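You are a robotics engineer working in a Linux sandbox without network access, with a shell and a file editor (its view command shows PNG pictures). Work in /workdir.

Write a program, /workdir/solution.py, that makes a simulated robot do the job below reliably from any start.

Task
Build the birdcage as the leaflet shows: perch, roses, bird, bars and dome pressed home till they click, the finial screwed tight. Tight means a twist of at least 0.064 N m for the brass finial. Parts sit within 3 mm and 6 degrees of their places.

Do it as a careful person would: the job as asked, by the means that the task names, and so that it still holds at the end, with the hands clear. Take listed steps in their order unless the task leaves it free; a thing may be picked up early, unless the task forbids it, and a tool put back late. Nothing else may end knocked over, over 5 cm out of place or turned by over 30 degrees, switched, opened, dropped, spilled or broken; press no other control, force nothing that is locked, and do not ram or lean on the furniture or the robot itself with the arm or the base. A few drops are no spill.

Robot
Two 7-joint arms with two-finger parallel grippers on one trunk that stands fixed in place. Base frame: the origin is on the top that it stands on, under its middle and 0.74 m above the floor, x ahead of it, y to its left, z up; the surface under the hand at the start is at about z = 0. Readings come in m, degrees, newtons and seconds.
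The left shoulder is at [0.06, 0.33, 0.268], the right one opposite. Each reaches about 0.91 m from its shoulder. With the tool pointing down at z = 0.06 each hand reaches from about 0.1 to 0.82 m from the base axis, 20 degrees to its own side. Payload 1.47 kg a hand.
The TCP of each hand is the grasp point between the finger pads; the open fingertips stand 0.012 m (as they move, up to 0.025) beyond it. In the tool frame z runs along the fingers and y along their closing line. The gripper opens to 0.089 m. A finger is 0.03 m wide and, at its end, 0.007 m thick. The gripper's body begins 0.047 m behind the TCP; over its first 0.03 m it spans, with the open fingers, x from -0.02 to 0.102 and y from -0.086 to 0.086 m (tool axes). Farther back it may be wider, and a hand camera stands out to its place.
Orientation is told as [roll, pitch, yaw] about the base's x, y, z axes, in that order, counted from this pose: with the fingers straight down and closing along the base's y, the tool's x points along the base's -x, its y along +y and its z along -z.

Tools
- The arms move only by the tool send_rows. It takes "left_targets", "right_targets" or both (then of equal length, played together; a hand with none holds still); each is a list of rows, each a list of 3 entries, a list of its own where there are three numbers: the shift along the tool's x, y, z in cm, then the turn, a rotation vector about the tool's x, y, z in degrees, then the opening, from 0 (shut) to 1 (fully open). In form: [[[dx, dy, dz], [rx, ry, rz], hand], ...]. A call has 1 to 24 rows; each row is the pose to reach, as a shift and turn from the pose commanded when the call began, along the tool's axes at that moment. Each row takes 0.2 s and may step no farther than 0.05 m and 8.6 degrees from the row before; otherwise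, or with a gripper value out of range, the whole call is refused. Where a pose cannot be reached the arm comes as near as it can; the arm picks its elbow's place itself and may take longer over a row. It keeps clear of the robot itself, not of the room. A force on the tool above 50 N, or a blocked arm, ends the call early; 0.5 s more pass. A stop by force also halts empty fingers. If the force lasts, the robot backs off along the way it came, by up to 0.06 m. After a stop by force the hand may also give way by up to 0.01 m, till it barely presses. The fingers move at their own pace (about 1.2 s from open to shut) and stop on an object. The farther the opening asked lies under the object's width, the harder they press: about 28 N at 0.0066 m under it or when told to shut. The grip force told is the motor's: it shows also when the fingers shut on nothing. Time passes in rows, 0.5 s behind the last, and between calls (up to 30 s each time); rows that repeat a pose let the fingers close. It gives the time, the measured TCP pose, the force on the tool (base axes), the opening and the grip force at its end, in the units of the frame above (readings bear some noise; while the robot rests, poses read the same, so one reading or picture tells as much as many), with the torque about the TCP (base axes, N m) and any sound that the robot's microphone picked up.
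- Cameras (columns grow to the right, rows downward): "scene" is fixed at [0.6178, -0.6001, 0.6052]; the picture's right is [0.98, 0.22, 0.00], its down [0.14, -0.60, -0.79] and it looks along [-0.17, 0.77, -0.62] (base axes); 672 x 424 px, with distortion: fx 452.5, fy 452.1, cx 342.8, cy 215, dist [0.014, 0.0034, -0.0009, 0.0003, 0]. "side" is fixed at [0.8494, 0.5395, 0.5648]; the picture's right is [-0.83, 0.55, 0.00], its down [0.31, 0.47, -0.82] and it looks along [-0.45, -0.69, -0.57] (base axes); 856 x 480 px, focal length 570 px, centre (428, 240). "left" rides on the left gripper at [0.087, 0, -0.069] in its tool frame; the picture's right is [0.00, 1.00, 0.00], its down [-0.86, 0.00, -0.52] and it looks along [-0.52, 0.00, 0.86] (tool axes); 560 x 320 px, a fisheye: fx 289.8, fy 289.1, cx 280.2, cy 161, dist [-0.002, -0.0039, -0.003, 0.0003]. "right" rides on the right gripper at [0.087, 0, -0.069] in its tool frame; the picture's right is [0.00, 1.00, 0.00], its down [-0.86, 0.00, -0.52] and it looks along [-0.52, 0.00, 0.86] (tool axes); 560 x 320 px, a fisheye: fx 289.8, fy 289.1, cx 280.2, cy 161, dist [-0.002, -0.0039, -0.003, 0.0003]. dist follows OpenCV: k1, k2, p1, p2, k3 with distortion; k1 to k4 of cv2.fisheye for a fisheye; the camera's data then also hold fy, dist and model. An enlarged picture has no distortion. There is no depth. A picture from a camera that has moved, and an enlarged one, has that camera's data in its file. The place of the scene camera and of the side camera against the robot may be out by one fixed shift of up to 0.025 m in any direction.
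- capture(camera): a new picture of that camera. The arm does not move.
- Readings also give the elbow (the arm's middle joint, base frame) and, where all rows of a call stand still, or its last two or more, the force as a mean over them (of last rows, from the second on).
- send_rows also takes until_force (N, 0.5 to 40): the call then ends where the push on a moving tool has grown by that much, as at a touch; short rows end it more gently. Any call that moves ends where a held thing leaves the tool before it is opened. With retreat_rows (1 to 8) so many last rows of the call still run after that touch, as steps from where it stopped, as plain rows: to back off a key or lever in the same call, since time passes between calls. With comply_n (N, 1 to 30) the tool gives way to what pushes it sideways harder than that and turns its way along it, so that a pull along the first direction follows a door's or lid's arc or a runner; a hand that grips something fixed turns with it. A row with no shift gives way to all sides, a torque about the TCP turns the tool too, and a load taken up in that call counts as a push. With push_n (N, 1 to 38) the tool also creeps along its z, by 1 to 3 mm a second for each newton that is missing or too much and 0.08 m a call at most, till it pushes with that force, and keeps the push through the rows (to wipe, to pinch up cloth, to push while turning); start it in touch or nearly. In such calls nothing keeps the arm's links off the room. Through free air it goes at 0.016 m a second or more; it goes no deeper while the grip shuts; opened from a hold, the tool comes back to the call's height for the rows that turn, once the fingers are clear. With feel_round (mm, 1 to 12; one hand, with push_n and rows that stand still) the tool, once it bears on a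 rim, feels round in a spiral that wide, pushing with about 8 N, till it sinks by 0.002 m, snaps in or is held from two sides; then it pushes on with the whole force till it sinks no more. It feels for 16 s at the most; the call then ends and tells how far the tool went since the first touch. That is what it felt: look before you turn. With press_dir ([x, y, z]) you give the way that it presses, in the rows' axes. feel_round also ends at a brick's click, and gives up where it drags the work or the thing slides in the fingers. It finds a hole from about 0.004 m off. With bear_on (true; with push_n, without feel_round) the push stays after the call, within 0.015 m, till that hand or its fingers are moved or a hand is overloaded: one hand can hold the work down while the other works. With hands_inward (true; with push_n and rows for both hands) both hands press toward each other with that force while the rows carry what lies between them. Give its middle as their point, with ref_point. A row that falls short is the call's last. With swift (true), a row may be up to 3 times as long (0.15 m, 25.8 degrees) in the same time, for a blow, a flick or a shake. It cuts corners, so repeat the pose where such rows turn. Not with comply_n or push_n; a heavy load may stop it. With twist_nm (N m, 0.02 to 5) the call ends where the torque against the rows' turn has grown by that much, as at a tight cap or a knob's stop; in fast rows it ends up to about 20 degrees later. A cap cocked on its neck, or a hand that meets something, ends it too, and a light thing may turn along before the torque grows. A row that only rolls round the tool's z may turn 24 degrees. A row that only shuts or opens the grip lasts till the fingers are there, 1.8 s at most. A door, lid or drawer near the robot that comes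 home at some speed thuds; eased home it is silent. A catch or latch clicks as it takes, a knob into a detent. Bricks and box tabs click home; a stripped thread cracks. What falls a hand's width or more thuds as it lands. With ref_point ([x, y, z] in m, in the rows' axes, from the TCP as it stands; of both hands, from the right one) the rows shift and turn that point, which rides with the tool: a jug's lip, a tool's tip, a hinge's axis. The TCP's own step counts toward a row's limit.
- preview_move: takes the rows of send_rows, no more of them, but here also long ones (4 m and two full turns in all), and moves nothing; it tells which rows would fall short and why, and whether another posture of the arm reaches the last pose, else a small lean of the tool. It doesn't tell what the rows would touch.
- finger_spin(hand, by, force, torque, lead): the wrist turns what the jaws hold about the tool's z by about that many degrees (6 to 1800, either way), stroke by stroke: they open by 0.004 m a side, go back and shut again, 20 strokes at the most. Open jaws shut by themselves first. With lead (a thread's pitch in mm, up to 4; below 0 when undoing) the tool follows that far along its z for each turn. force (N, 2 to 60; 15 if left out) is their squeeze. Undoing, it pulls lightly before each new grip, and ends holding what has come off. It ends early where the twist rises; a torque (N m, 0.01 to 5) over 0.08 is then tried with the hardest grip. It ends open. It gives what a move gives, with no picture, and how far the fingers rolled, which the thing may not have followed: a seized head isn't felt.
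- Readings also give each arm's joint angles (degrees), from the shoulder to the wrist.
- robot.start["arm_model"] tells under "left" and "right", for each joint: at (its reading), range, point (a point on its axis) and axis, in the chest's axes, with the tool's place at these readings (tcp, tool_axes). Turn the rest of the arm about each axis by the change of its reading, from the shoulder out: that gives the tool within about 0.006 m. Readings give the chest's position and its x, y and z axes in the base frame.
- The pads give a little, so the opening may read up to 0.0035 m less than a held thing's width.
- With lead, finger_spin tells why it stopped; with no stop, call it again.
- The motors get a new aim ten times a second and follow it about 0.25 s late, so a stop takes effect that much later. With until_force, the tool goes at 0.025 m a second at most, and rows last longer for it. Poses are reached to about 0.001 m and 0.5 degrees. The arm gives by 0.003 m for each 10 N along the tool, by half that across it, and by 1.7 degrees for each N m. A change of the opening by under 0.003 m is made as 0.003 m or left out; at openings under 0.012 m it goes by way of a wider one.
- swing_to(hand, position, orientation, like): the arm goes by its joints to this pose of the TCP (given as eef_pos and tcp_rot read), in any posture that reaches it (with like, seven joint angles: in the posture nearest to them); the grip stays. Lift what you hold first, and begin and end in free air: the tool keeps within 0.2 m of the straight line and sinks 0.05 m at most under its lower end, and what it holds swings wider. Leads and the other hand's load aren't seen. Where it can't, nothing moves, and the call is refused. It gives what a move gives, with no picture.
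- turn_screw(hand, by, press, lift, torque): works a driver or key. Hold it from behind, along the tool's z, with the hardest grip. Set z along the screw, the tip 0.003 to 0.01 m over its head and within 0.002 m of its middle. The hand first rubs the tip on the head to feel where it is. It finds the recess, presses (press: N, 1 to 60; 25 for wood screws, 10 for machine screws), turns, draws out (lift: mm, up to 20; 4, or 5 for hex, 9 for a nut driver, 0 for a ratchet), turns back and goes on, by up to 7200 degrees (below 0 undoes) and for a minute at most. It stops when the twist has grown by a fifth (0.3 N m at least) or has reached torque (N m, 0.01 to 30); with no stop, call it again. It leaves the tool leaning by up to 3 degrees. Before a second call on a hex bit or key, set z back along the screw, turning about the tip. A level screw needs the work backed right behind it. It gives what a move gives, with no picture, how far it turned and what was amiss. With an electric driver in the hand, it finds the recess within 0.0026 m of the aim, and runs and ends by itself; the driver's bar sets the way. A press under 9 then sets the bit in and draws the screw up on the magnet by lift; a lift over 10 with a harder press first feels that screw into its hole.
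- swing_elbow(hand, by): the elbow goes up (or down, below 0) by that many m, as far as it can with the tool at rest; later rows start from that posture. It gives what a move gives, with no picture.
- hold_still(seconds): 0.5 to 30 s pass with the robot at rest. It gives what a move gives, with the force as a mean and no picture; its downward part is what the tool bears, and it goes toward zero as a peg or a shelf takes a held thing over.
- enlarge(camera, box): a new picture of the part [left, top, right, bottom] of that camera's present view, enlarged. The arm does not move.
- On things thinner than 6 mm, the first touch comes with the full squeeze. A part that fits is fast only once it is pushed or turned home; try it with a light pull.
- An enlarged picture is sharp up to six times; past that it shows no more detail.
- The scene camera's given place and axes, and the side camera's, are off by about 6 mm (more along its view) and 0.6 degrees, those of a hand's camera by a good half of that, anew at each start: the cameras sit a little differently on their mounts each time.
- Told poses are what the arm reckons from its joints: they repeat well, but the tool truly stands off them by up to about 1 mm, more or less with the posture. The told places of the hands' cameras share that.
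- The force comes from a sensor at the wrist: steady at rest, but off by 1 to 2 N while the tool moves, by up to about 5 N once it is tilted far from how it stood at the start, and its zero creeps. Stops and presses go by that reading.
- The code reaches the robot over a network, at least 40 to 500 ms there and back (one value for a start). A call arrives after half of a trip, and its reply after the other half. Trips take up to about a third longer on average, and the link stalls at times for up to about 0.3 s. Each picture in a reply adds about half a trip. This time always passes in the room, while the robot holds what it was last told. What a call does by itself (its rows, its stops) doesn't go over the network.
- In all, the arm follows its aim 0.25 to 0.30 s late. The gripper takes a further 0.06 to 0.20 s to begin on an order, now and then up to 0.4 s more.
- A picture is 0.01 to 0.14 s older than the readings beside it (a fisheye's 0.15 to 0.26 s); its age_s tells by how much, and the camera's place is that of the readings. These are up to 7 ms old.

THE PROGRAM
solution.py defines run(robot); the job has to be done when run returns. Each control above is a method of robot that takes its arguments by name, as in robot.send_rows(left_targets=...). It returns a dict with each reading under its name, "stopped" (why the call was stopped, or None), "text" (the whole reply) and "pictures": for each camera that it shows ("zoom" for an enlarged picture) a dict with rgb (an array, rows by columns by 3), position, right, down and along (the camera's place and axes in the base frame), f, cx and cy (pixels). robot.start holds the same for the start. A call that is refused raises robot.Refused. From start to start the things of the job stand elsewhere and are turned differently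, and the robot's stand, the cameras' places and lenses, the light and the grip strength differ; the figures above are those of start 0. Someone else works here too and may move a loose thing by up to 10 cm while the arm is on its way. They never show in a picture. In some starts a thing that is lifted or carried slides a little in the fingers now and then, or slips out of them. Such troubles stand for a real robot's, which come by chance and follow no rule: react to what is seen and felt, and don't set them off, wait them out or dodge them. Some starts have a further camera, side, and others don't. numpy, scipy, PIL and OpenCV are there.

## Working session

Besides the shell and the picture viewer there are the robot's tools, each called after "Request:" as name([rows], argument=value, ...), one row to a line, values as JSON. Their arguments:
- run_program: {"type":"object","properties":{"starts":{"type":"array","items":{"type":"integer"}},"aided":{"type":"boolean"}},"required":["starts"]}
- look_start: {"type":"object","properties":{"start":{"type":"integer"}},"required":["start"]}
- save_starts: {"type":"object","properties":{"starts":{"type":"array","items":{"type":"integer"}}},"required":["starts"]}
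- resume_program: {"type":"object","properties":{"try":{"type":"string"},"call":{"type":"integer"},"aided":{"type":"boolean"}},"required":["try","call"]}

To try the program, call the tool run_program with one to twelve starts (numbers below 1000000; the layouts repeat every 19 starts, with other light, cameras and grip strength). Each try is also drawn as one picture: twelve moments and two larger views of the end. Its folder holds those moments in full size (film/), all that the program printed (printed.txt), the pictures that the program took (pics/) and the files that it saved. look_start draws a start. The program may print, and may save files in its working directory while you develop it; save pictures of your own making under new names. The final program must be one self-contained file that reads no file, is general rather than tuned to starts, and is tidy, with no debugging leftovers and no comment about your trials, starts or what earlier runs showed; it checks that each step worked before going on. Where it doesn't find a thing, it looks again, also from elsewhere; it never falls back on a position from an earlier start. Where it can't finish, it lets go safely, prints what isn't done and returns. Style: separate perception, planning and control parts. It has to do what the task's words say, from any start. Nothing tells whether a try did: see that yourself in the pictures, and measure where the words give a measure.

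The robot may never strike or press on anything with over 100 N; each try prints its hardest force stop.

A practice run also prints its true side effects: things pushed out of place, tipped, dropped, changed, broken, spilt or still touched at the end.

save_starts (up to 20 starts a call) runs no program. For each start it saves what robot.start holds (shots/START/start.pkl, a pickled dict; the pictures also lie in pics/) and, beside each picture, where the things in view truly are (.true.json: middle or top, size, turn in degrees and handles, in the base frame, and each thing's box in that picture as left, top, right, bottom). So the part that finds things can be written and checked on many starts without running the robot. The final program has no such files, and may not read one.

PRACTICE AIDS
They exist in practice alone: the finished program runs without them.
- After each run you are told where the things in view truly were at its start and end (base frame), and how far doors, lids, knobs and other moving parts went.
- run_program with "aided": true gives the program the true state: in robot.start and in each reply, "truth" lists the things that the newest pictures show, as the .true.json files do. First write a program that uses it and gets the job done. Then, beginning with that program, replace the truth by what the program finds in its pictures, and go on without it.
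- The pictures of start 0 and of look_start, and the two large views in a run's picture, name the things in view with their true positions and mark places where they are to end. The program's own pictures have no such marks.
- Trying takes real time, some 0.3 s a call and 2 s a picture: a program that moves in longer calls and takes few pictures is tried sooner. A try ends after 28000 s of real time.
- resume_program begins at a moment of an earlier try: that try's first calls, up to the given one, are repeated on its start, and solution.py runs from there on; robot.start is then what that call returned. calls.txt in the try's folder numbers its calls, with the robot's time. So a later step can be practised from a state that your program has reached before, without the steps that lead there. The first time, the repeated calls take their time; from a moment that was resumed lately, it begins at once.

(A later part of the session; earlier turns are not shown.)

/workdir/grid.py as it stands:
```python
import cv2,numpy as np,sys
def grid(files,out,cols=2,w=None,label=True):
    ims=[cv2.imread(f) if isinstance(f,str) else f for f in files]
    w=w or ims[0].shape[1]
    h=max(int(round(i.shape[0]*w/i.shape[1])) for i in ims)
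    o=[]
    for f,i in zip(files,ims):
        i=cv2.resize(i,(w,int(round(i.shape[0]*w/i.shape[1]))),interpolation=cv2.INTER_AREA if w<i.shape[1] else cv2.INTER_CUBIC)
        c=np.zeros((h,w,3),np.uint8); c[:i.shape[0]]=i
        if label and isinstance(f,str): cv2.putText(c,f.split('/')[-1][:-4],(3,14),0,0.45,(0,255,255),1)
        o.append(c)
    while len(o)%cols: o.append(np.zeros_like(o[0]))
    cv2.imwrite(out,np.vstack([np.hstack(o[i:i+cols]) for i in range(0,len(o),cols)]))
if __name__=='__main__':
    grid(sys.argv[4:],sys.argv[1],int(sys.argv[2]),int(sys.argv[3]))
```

Request:
run_program(starts=[18,4,0], aided=true)

```text
start 18: the program ran to its end; ended at 160 s after 78 calls; force stops 0; side effects: bc rose broken; picture: runs/012_start18/film.png
truly, at the start (base frame, m): green cage ring middle [0.475, -0.205, 0.024], turned 90.0 degrees; turned perch middle [0.525, -0.085, 0.041], turned 90.0 degrees; china bluebird middle [0.484, -0.092, 0.021], turned 80.0 degrees; mauve paper rose middle [0.555, -0.017, 0.022], turned -115.0 degrees; mauve paper rose middle [0.56, 0.142, 0.022], turned -123.0 degrees; cage bar middle [0.345, -0.125, 0.076], turned 90.0 degrees; cage bar middle [0.345, -0.17, 0.076], turned 90.0 degrees; cage bar middle [0.345, -0.215, 0.076], turned 90.0 degrees; cage bar middle [0.345, -0.26, 0.076], turned 90.0 degrees; cage bar middle [0.345, 0.125, 0.076], turned 90.0 degrees; cage bar middle [0.345, 0.17, 0.076], turned 90.0 degrees; cage bar middle [0.345, 0.215, 0.076], turned 90.0 degrees; cage bar middle [0.345, 0.26, 0.076], turned 90.0 degrees; wire dome middle [0.424, 0.169, 0.05], turned -88.0 degrees; brass finial middle [0.532, 0.259, 0.025], turned -168.0 degrees; green cage plinth middle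 [0.38, 0.0, 0.02], turned 90.0 degrees
truly, at the end (base frame, m): green cage ring middle [0.475, -0.205, 0.024], turned 90.0 degrees; turned perch middle [0.525, -0.085, 0.041], turned 88.0 degrees; china bluebird middle [0.484, -0.092, 0.021], turned 80.0 degrees; mauve paper rose middle [0.555, -0.015, 0.022], turned -114.0 degrees; mauve paper rose middle [0.56, 0.142, 0.022], turned -123.0 degrees; cage bar middle [0.345, -0.125, 0.076], turned 90.0 degrees; cage bar middle [0.345, -0.17, 0.076], turned 90.0 degrees; cage bar middle [0.345, -0.215, 0.076], turned 90.0 degrees; cage bar middle [0.345, -0.26, 0.076], turned 90.0 degrees; cage bar middle [0.345, 0.125, 0.076], turned 90.0 degrees; cage bar middle [0.345, 0.17, 0.076], turned 90.0 degrees; cage bar middle [0.345, 0.215, 0.076], turned 90.0 degrees; cage bar middle [0.345, 0.26, 0.076], turned 90.0 degrees; wire dome middle [0.424, 0.169, 0.05], turned -88.0 degrees; brass finial middle [0.532, 0.259, 0.025], turned -168.0 degrees; pink project board middle [0.43, 0.0, 0.014], turned 90.0 degrees

start 4: the program ran to its end; ended at 96 s after 54 calls; force stops 0; side effects: none; picture: runs/012_start4/film.png
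truly, at the start (base frame, m): green cage ring middle [0.475, -0.205, 0.024], turned 90.0 degrees; turned perch middle [0.482, -0.034, 0.019], turned 96.0 degrees; china bluebird middle [0.525, -0.012, 0.035], turned 90.0 degrees; mauve paper rose middle [0.558, 0.087, 0.022], turned 66.0 degrees; mauve paper rose middle [0.471, -0.099, 0.022], turned -128.0 degrees; cage bar middle [0.345, -0.125, 0.076], turned 90.0 degrees; cage bar middle [0.345, -0.17, 0.076], turned 90.0 degrees; cage bar middle [0.345, -0.215, 0.076], turned 90.0 degrees; cage bar middle [0.345, -0.26, 0.076], turned 90.0 degrees; cage bar middle [0.345, 0.125, 0.076], turned 90.0 degrees; cage bar middle [0.345, 0.17, 0.076], turned 90.0 degrees; cage bar middle [0.345, 0.215, 0.076], turned 90.0 degrees; cage bar middle [0.345, 0.26, 0.076], turned 90.0 degrees; wire dome middle [0.46, 0.205, 0.05], turned 90.0 degrees; brass finial middle [0.349, 0.317, 0.025], turned -28.0 degrees; green cage plinth middle [0.38, 0.0, 0.02], turned 90.0 degrees
truly, at the end (base frame, m): green cage ring middle [0.475, -0.205, 0.024], turned 90.0 degrees; turned perch middle [0.479, -0.034, 0.019], turned 175.0 degrees; china bluebird middle [0.525, -0.012, 0.035], turned 89.0 degrees; mauve paper rose middle [0.558, 0.087, 0.022], turned 66.0 degrees; mauve paper rose middle [0.471, -0.098, 0.022], turned -128.0 degrees; cage bar middle [0.345, -0.125, 0.076], turned 90.0 degrees; cage bar middle [0.345, -0.17, 0.076], turned 90.0 degrees; cage bar middle [0.345, -0.215, 0.076], turned 90.0 degrees; cage bar middle [0.345, -0.26, 0.076], turned 90.0 degrees; cage bar middle [0.345, 0.125, 0.076], turned 90.0 degrees; cage bar middle [0.345, 0.17, 0.076], turned 90.0 degrees; cage bar middle [0.345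, 0.215, 0.076], turned 90.0 degrees; cage bar middle [0.345, 0.26, 0.076], turned 90.0 degrees; wire dome middle [0.46, 0.205, 0.05], turned 90.0 degrees; brass finial middle [0.349, 0.317, 0.025], turned -28.0 degrees; pink project board middle [0.43, 0.0, 0.014], turned 90.0 degrees

start 0: the program ran to its end; ended at 146 s after 80 calls; force stops 0; side effects: none; picture: runs/012_start0/film.png
truly, at the start (base frame, m): green cage ring middle [0.475, -0.205, 0.024], turned 90.0 degrees; turned perch middle [0.535, -0.073, 0.019], turned 60.0 degrees; china bluebird middle [0.547, 0.015, 0.021], turned 158.0 degrees; mauve paper rose middle [0.404, -0.096, 0.022], turned -78.0 degrees; mauve paper rose middle [0.299, 0.14, 0.022], turned 21.0 degrees; cage bar middle [0.345, -0.125, 0.076], turned 90.0 degrees; cage bar middle [0.345, -0.17, 0.076], turned 90.0 degrees; cage bar middle [0.345, -0.215, 0.076], turned 90.0 degrees; cage bar middle [0.345, -0.26, 0.076], turned 90.0 degrees; cage bar middle [0.345, 0.125, 0.076], turned 90.0 degrees; cage bar middle [0.345, 0.17, 0.076], turned 90.0 degrees; cage bar middle [0.345, 0.215, 0.076], turned 90.0 degrees; cage bar middle [0.345, 0.26, 0.076], turned 90.0 degrees; wire dome middle [0.46, 0.205, 0.05], turned 90.0 degrees; brass finial middle [0.546, 0.258, 0.025], turned 126.0 degrees; green cage plinth middle [0.38, 0.0, 0.02], turned 90.0 degrees
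truly, at the end (base frame, m): green cage ring middle [0.475, -0.205, 0.024], turned 90.0 degrees; turned perch middle [0.535, -0.073, 0.019], turned 59.0 degrees; china bluebird middle [0.547, 0.015, 0.021], turned 158.0 degrees; mauve paper rose middle [0.404, -0.096, 0.022], turned -78.0 degrees; mauve paper rose middle [0.299, 0.14, 0.022], turned 21.0 degrees; cage bar middle [0.345, -0.125, 0.076], turned 90.0 degrees; cage bar middle [0.345, -0.17, 0.076], turned 90.0 degrees; cage bar middle [0.345, -0.215, 0.076], turned 90.0 degrees; cage bar middle [0.345, -0.26, 0.076], turned 90.0 degrees; cage bar middle [0.345, 0.125, 0.076], turned 90.0 degrees; cage bar middle [0.345, 0.17, 0.076], turned 90.0 degrees; cage bar middle [0.345, 0.215, 0.076], turned 90.0 degrees; cage bar middle [0.345, 0.26, 0.076], turned 90.0 degrees; wire dome middle [0.423, 0.281, 0.05], turned 87.0 degrees; brass finial middle [0.546, 0.258, 0.025], turned 126.0 degrees; pink project board middle [0.43, 0.0, 0.014], turned 90.0 degrees
```

```bash
cd /workdir; for s in 18 4 0; do sed 's/  */ /g; s/stopped in row.*asked/STOPF/; s/; the commanded.*//' runs/012_start$s/out.txt | cut -c1-200; echo; done; python3 grid.py v/a.png 7 240 runs/012_start18/{g_perch00,g_perch10,g_perch20,own_perch,g_rose00,g_rose10,g_rose20,own_rose,g_bar00,g_bar10,g_bar01,g_bar11,g_bar21,own_bar}.png runs/012_start4/{g_bird00,g_bird10,g_bird20,own_bird}.png runs/012_start0/{g_dome00,g_finial00,g_finial10,own_finial,g_ring00,g_ring10,own_ring,ownw_ring,ringhold}.png
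```

```text
#19 grip t 40.0 [0.5249, -0.0856, 0.0736] [0.2, -0.2, -90.0] F [0.3, -0.4, -0.3] M [0.05, 0.05, 0.0] w 0.0137 27.9 
#29 gauged t 56.2 [0.4697, -0.0148, 0.2717] [-13.1, -21.6, 122.5] F [0.6, -0.4, 0.6] M [0.02, 0.09, 0.03] w 0.0137 28.0 
#33 touch t 70.3 [0.5248, -0.0853, 0.083] [0.1, -0.2, -90.1] F [-0.3, -0.3, -0.1] M [0.0, -0.02, 0.0] w 0.0137 27.7 STOPF
#39 grip t 80.7 [0.3443, -0.2601, 0.1373] [-0.1, 0.2, -89.8] F [-0.1, 0.2, 0.7] M [-0.04, -0.01, 0.01] w 0.012 28.2 
#52 gauged t 98.4 [0.4694, -0.0298, 0.3037] [-13.1, -21.4, 122.5] F [1.2, 0.2, 0.1] M [-0.02, 0.17, 0.07] w 0.012 27.6 
#56 touch t 114.0 [0.3454, -0.2597, 0.1373] [0.1, -0.1, -90.1] F [-0.4, -0.3, 0.6] M [0.06, -0.02, 0.01] w 0.012 28.0 STOPF
#62 grip t 125.2 [0.5547, -0.0163, 0.0485] [0.1, 0.1, -149.9] F [0.6, -0.2, -0.7] M [0.03, 0.09, 0.0] w 0.0268 27.8 
#72 gauged t 142.9 [0.47, -0.0107, 0.2629] [-13.1, -21.3, 122.6] F [0.3, -0.4, 0.4] M [0.04, 0.05, 0.01] w 0.0264 27.5 
#76 touch t 157.0 [0.5554, -0.0168, 0.0481] [0.1, 0.1, -150.0] F [-0.2, -0.1, 0.2] M [0.01, -0.01, 0.01] w 0.0264 27.5 STOPF

#19 grip t 36.1 [0.5251, -0.016, 0.0591] [-0.2, -0.2, -89.9] F [-0.4, -2.1, 0.4] M [-0.04, 0.02, 0.02] w 0.022 27.3 
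#29 gauged t 50.4 [0.4698, -0.0107, 0.263] [-13.0, -21.6, 122.4] F [0.2, -0.3, -0.2] M [0.07, 0.01, 0.02] w 0.022 28.0 
#33 touch t 62.2 [0.5253, -0.0147, 0.0676] [0.1, -0.2, -90.2] F [0.1, -0.5, 0.4] M [0.04, 0.03, 0.02] w 0.022 28.3 STOPF
#39 press t 71.8 [0.4605, 0.0303, 0.0352] [0.2, 0.0, -150.1] F [-2.2, -2.4, 5.6] M [0.0, 0.08, 0.01] w 0.0 21.9 
#40 press t 73.3 [0.4605, 0.0303, 0.0352] [0.3, 0.0, -150.1] F [-4.4, -5.5, 12.6] M [-0.07, 0.15, 0.02] w 0.0 22.0 
#41 press t 74.7 [0.4606, 0.0304, 0.0351] [0.2, 0.0, -150.1] F [-5.2, -6.1, 17.2] M [-0.09, 0.22, 0.02] w 0.0 21.8 
#45 press t 82.0 [0.4205, -0.3098, 0.035] [-0.2, 0.0, -89.9] F [-3.6, -0.9, 9.8] M [0.03, 0.15, 0.0] w 0.0 22.2 
#46 press t 83.4 [0.4206, -0.3098, 0.035] [-0.3, 0.0, -89.9] F [-8.2, -1.0, 19.3] M [0.0, 0.19, 0.02] w 0.0 21.8 
#47 press t 84.9 [0.4207, -0.3098, 0.035] [-0.4, 0.0, -89.9] F [-12.2, -1.1, 28.8] M [0.0, 0.3, 0.01] w 0.0 21.9 
#51 press t 91.4 [0.5601, -0.0495, 0.0353] [0.0, 0.0, -60.0] F [-1.7, -0.8, 4.3] M [0.04, 0.03, 0.01] w 0.0 21.4 
#52 press t 92.9 [0.5601, -0.0495, 0.0352] [0.0, 0.0, -60.0] F [-4.6, -2.5, 10.6] M [0.04, 0.12, 0.01] w 0.0 22.5 
#53 press t 94.3 [0.5602, -0.0495, 0.0352] [0.0, 0.0, -60.0] F [-7.5, -3.8, 16.4] M [-0.04, 0.2, 0.01] w 0.0 21.7 

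#19 grip t 33.5 [0.4601, 0.2051, 0.0956] [0.0, -0.1, 90.0] F [0.0, 0.0, 0.3] M [0.01, 0.01, 0.0] w 0.0 22.8 
#32 gauged t 48.8 [0.4697, 0.0167, 0.2763] [13.0, -21.5, -122.6] F [-0.3, 0.3, -0.1] M [-0.08, -0.05, 0.02] w 0.0 22.3 
#36 touch t 62.7 [0.4599, 0.2054, 0.0917] [0.0, 0.0, 90.1] F [-0.3, -0.1, 0.4] M [0.02, -0.04, 0.01] w 0.0 22.3 
#42 grip t 72.1 [0.5456, 0.258, 0.0421] [-0.1, 0.2, 89.9] F [-0.5, 0.3, 0.2] M [-0.03, -0.06, 0.0] w 0.0235 27.7 
#52 gauged t 86.7 [0.4701, 0.0065, 0.253] [13.4, -21.6, -122.5] F [-0.4, 0.4, -0.3] M [-0.08, -0.09, 0.02] w 0.0235 27.6 
#56 touch t 100.5 [0.5459, 0.2581, 0.0424] [0.0, -0.2, 90.1] F [-0.2, 0.5, 0.3] M [-0.03, -0.06, 0.01] w 0.0235 27.9 STOPF
#63 grip t 112.5 [0.4747, -0.205, 0.0402] [-0.1, -0.1, -89.8] F [-0.1, 0.2, -0.3] M [-0.03, 0.0, 0.0] w 0.0891 0.0 
#73 gauged t 128.5 [0.4701, -0.0031, 0.2592] [-4.9, -8.7, 120.4] F [-0.3, 0.6, -0.3] M [-0.08, -0.03, -0.01] w 0.0891 0.0 
#78 touch t 142.6 [0.4751, -0.2046, 0.0354] [0.0, 0.2, -90.2] F [0.0, 0.2, -0.2] M [-0.03, 0.01, 0.0] w 0.0891 0.1 
```

View /workdir/v/a.png

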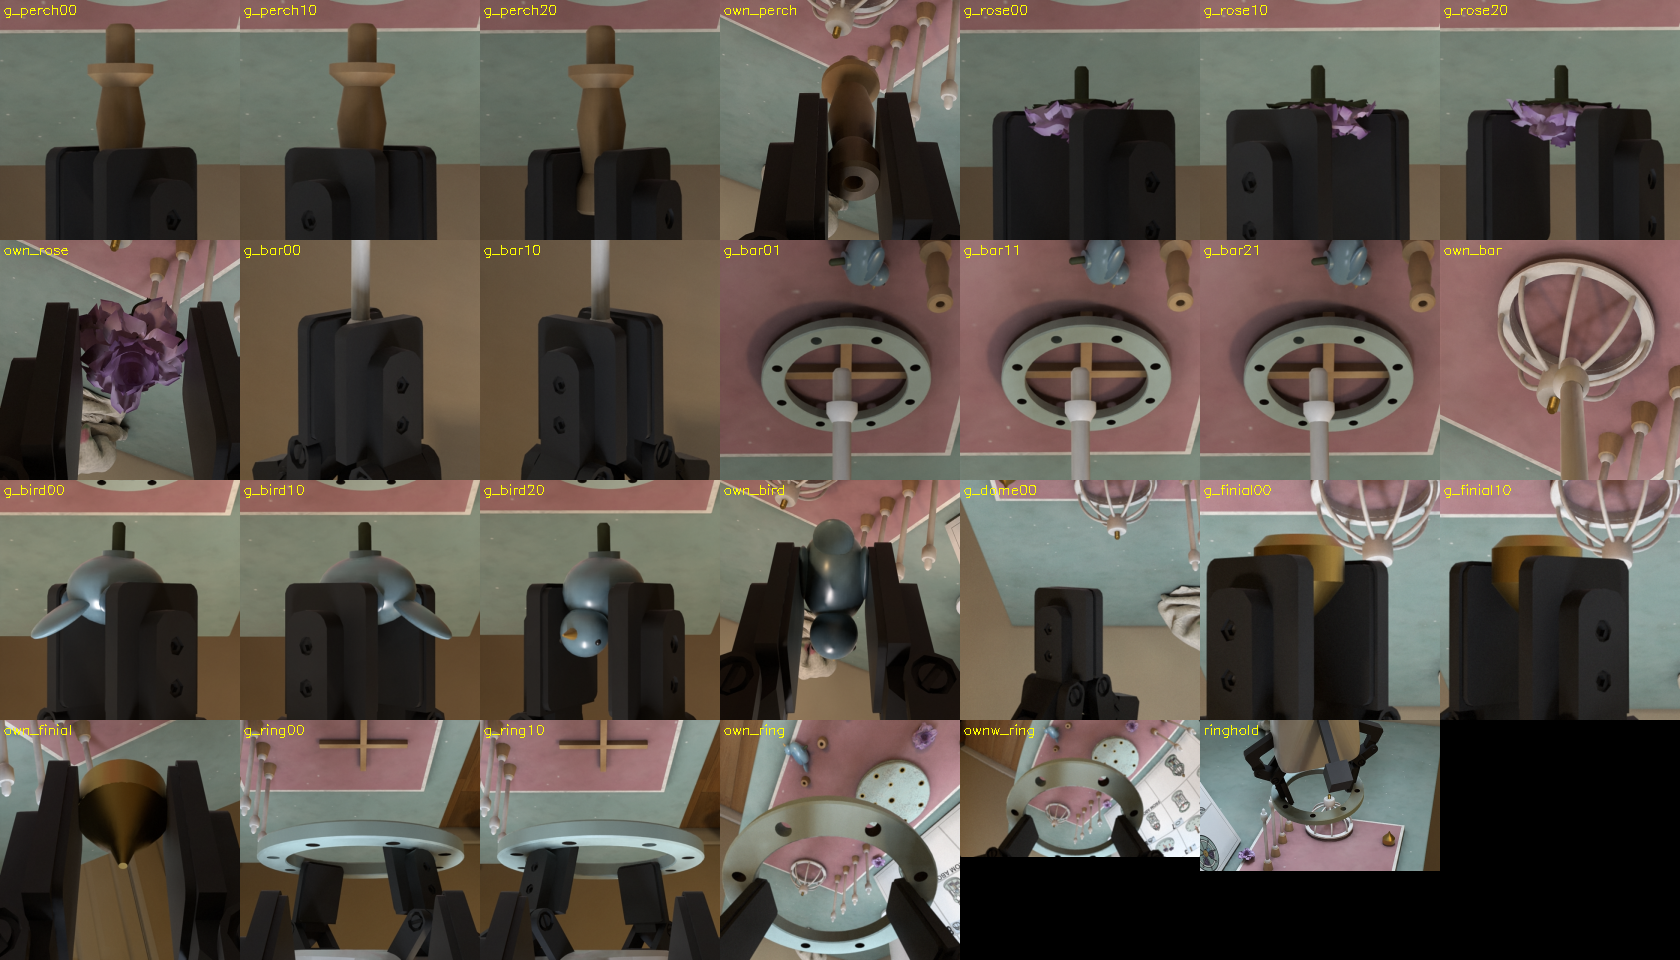

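```bash
cd /workdir; for s in 7 12; do sed 's/  */ /g; s/stopped in row.*asked/STOPF/; s/; the commanded.*//' runs/007_start$s/out.txt | grep -v want | cut -c1-220; echo; done; grep -i -E "rose|heard" runs/006_start18/out.txt runs/006_start18/printed.txt | cut -c1-250 | head; ls runs/012_start18 runs/012_start18/film; cat runs/012_start18/printed.txt | head
```

```text
runs/006_start18/printed.txt:   truth mauve paper rose [0.405, -0.015, 0.059] -162.0 3 [0.047, 0.071]
runs/006_start18/printed.txt:   truth mauve paper rose [0.561, 0.142, 0.022] -123.0 0 [0.011, 0.034]
runs/006_start18/printed.txt:    rose [ 5.5  4.7 33.4] [-3.7, -7.1, 39.7] [0.64, 0.86, 0.24] 0.0283 ['stops so far: 1, the hardest at 63 N']
runs/006_start18/printed.txt:   truth mauve paper rose [0.406, -0.017, 0.038] -164.0 36 [0.015, 0.06]
runs/006_start18/printed.txt:   truth mauve paper rose [0.561, 0.143, 0.022] -123.0 0 [0.011, 0.034]
runs/012_start18:
cal_left0.png
cal_left1.png
cal_left2.png
cal_right0.png
cal_right1.png
cal_right2.png
calls.txt
film
film.png
g_bar00.png
g_bar01.png
g_bar10.png
g_bar11.png
g_bar20.png
g_bar21.png
g_perch00.png
g_perch10.png
g_perch20.png
g_rose00.png
g_rose10.png
g_rose20.png
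out.txt
own_bar.png
own_perch.png
own_rose.png
ownw_bar.png
ownw_perch.png
ownw_rose.png
pics
printed.txt
rec.pkl
solution.py

runs/012_start18/film:
00_0s.png
01_17s.png
02_31s.png
03_44s.png
04_58s.png
05_72s.png
06_90s.png
07_100s.png
08_115s.png
09_131s.png
10_149s.png
11_160s.pngsed: can't read runs/007_start7/out.txt: No such file or directory
sed: can't read runs/007_start12/out.txt: No such file or directory
grep: runs/006_start18/out.txt: No such file or directory
```

```bash
cd /workdir; for s in 7 12; do sed 's/  */ /g; s/stopped in row.*asked/STOPF/; s/; the commanded.*//' runs/007_start$s/printed.txt | grep -v -E "want|name" | cut -c1-200 | tail -n +4; echo; done
```

```text
#4 t 8.2 [0.5252, 0.1156, 0.1475] [0.3, -0.2, 90.0] F [-0.1, -0.1, 0.1] M [0.01, -0.01, 0.0] w 0.046 0.0 
#8 grip 0.036 t 14.3 [0.5258, 0.1159, 0.0477] [0.3, -0.1, 89.6] F [0.3, -0.1, 0.0] M [0.02, 0.05, 0.0] w 0.0361 0.2 
#9 grip 0.033 t 16.1 [0.5258, 0.1159, 0.0476] [0.3, -0.1, 90.0] F [0.0, 0.1, -0.1] M [-0.02, 0.0, 0.0] w 0.0332 0.1 
#10 grip 0.03 t 17.9 [0.5259, 0.1159, 0.0477] [0.3, -0.1, 90.0] F [0.0, 0.0, 0.2] M [0.0, 0.01, 0.0] w 0.0317 2.5 
#11 grip 0.027 t 19.5 [0.5258, 0.1159, 0.0478] [0.3, -0.1, 90.0] F [-0.1, 0.0, 0.2] M [0.01, 0.01, 0.0] w 0.0312 13.4 
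#12 lift t 21.0 [0.5238, 0.1158, 0.0978] [-0.1, -0.1, 89.8] F [0.0, 0.1, -0.1] M [-0.02, 0.01, 0.0] w 0.0317 4.7 
 truth mauve paper rose [0.486, 0.005, 0.022] 115.0 0 [0.011, 0.034]
 truth mauve paper rose [0.523, 0.116, 0.076] 90.0 0 [0.065, 0.087]
#17 above t 28.6 [0.3998, 0.0198, 0.0666] [-0.1, -0.2, 44.7] F [-0.1, 0.1, 0.0] M [-0.01, -0.01, 0.01] w 0.0317 14.4 
#19 touch t 32.1 [0.3992, 0.0202, 0.0534] [-0.1, -0.2, 44.7] F [0.2, -0.2, 0.6] M [0.0, 0.03, 0.01] w 0.0317 14.6 STOPF
#20 push4 t 33.9 [0.3993, 0.0202, 0.0533] [-0.1, -0.1, 44.6] F [-1.7, 1.8, 4.9] M [-0.03, 0.04, -0.02] w 0.0317 15.1 
#21 push7 t 35.8 [0.3994, 0.0201, 0.0533] [-0.1, 0.0, 44.6] F [-2.2, 2.7, 6.9] M [-0.04, 0.1, -0.02] w 0.0317 15.1 
#22 push10 t 37.6 [0.3995, 0.02, 0.0533] [-0.1, 0.0, 44.6] F [-2.5, 2.6, 10.5] M [0.0, 0.16, -0.01] w 0.0317 14.9 
#23 pull t 39.4 [0.3995, 0.02, 0.0533] [-0.1, -0.1, 44.6] F [0.1, 0.0, 3.6] M [0.01, 0.09, -0.01] w 0.0317 14.7 
 truth mauve paper rose [0.486, 0.005, 0.022] 115.0 0 [0.011, 0.034]
 truth mauve paper rose [0.399, 0.021, 0.032] 45.0 0 [0.02, 0.043]

#4 t 7.9 [0.5596, 0.1474, 0.1431] [0.3, -0.3, 90.0] F [-0.2, 0.2, -0.4] M [-0.02, -0.04, 0.0] w 0.0464 0.1 
#8 grip 0 t 13.7 [0.56, 0.1478, 0.0434] [0.0, -0.1, 90.0] F [-0.2, 0.1, 0.1] M [-0.01, -0.01, -0.01] w 0.0296 27.6 
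#9 lift t 14.9 [0.5595, 0.1483, 0.0934] [-0.2, 0.0, 90.0] F [0.0, 0.2, -0.4] M [-0.02, 0.0, -0.01] w 0.0292 27.9 
 truth mauve paper rose [0.564, -0.019, 0.022] -160.0 0 [0.011, 0.034]
 truth mauve paper rose [0.56, 0.149, 0.073] 54.0 1 [0.061, 0.084]
#14 above t 21.6 [0.3988, 0.0206, 0.0665] [-0.2, -0.1, 44.9] F [0.0, 0.1, 0.0] M [-0.01, -0.01, 0.0] w 0.0299 28.1 
#16 touch t 24.6 [0.3994, 0.0207, 0.0528] [-0.2, -0.1, 44.9] F [0.0, 0.2, 0.5] M [-0.03, 0.03, -0.01] w 0.0299 28.5 STOPF
#17 push4 t 26.3 [0.3995, 0.0206, 0.0528] [0.0, 0.0, 44.8] F [-1.5, 1.4, 4.7] M [0.04, 0.07, -0.01] w 0.0299 27.6 
#18 push7 t 27.9 [0.3995, 0.0206, 0.0528] [0.0, 0.0, 44.8] F [-2.4, 2.3, 7.1] M [0.04, 0.08, -0.01] w 0.0299 28.2 
#19 push10 t 29.6 [0.3997, 0.0204, 0.0528] [0.0, 0.0, 44.8] F [-3.3, 3.1, 9.0] M [0.07, 0.1, -0.02] w 0.0299 28.5 
#20 pull t 31.2 [0.3997, 0.0204, 0.0528] [0.0, 0.0, 44.8] F [-0.7, 0.9, 2.5] M [0.0, 0.03, -0.01] w 0.0299 27.9 
 truth mauve paper rose [0.564, -0.019, 0.022] -160.0 0 [0.011, 0.034]
 truth mauve paper rose [0.4, 0.021, 0.031] 8.0 0 [0.02, 0.043]
```

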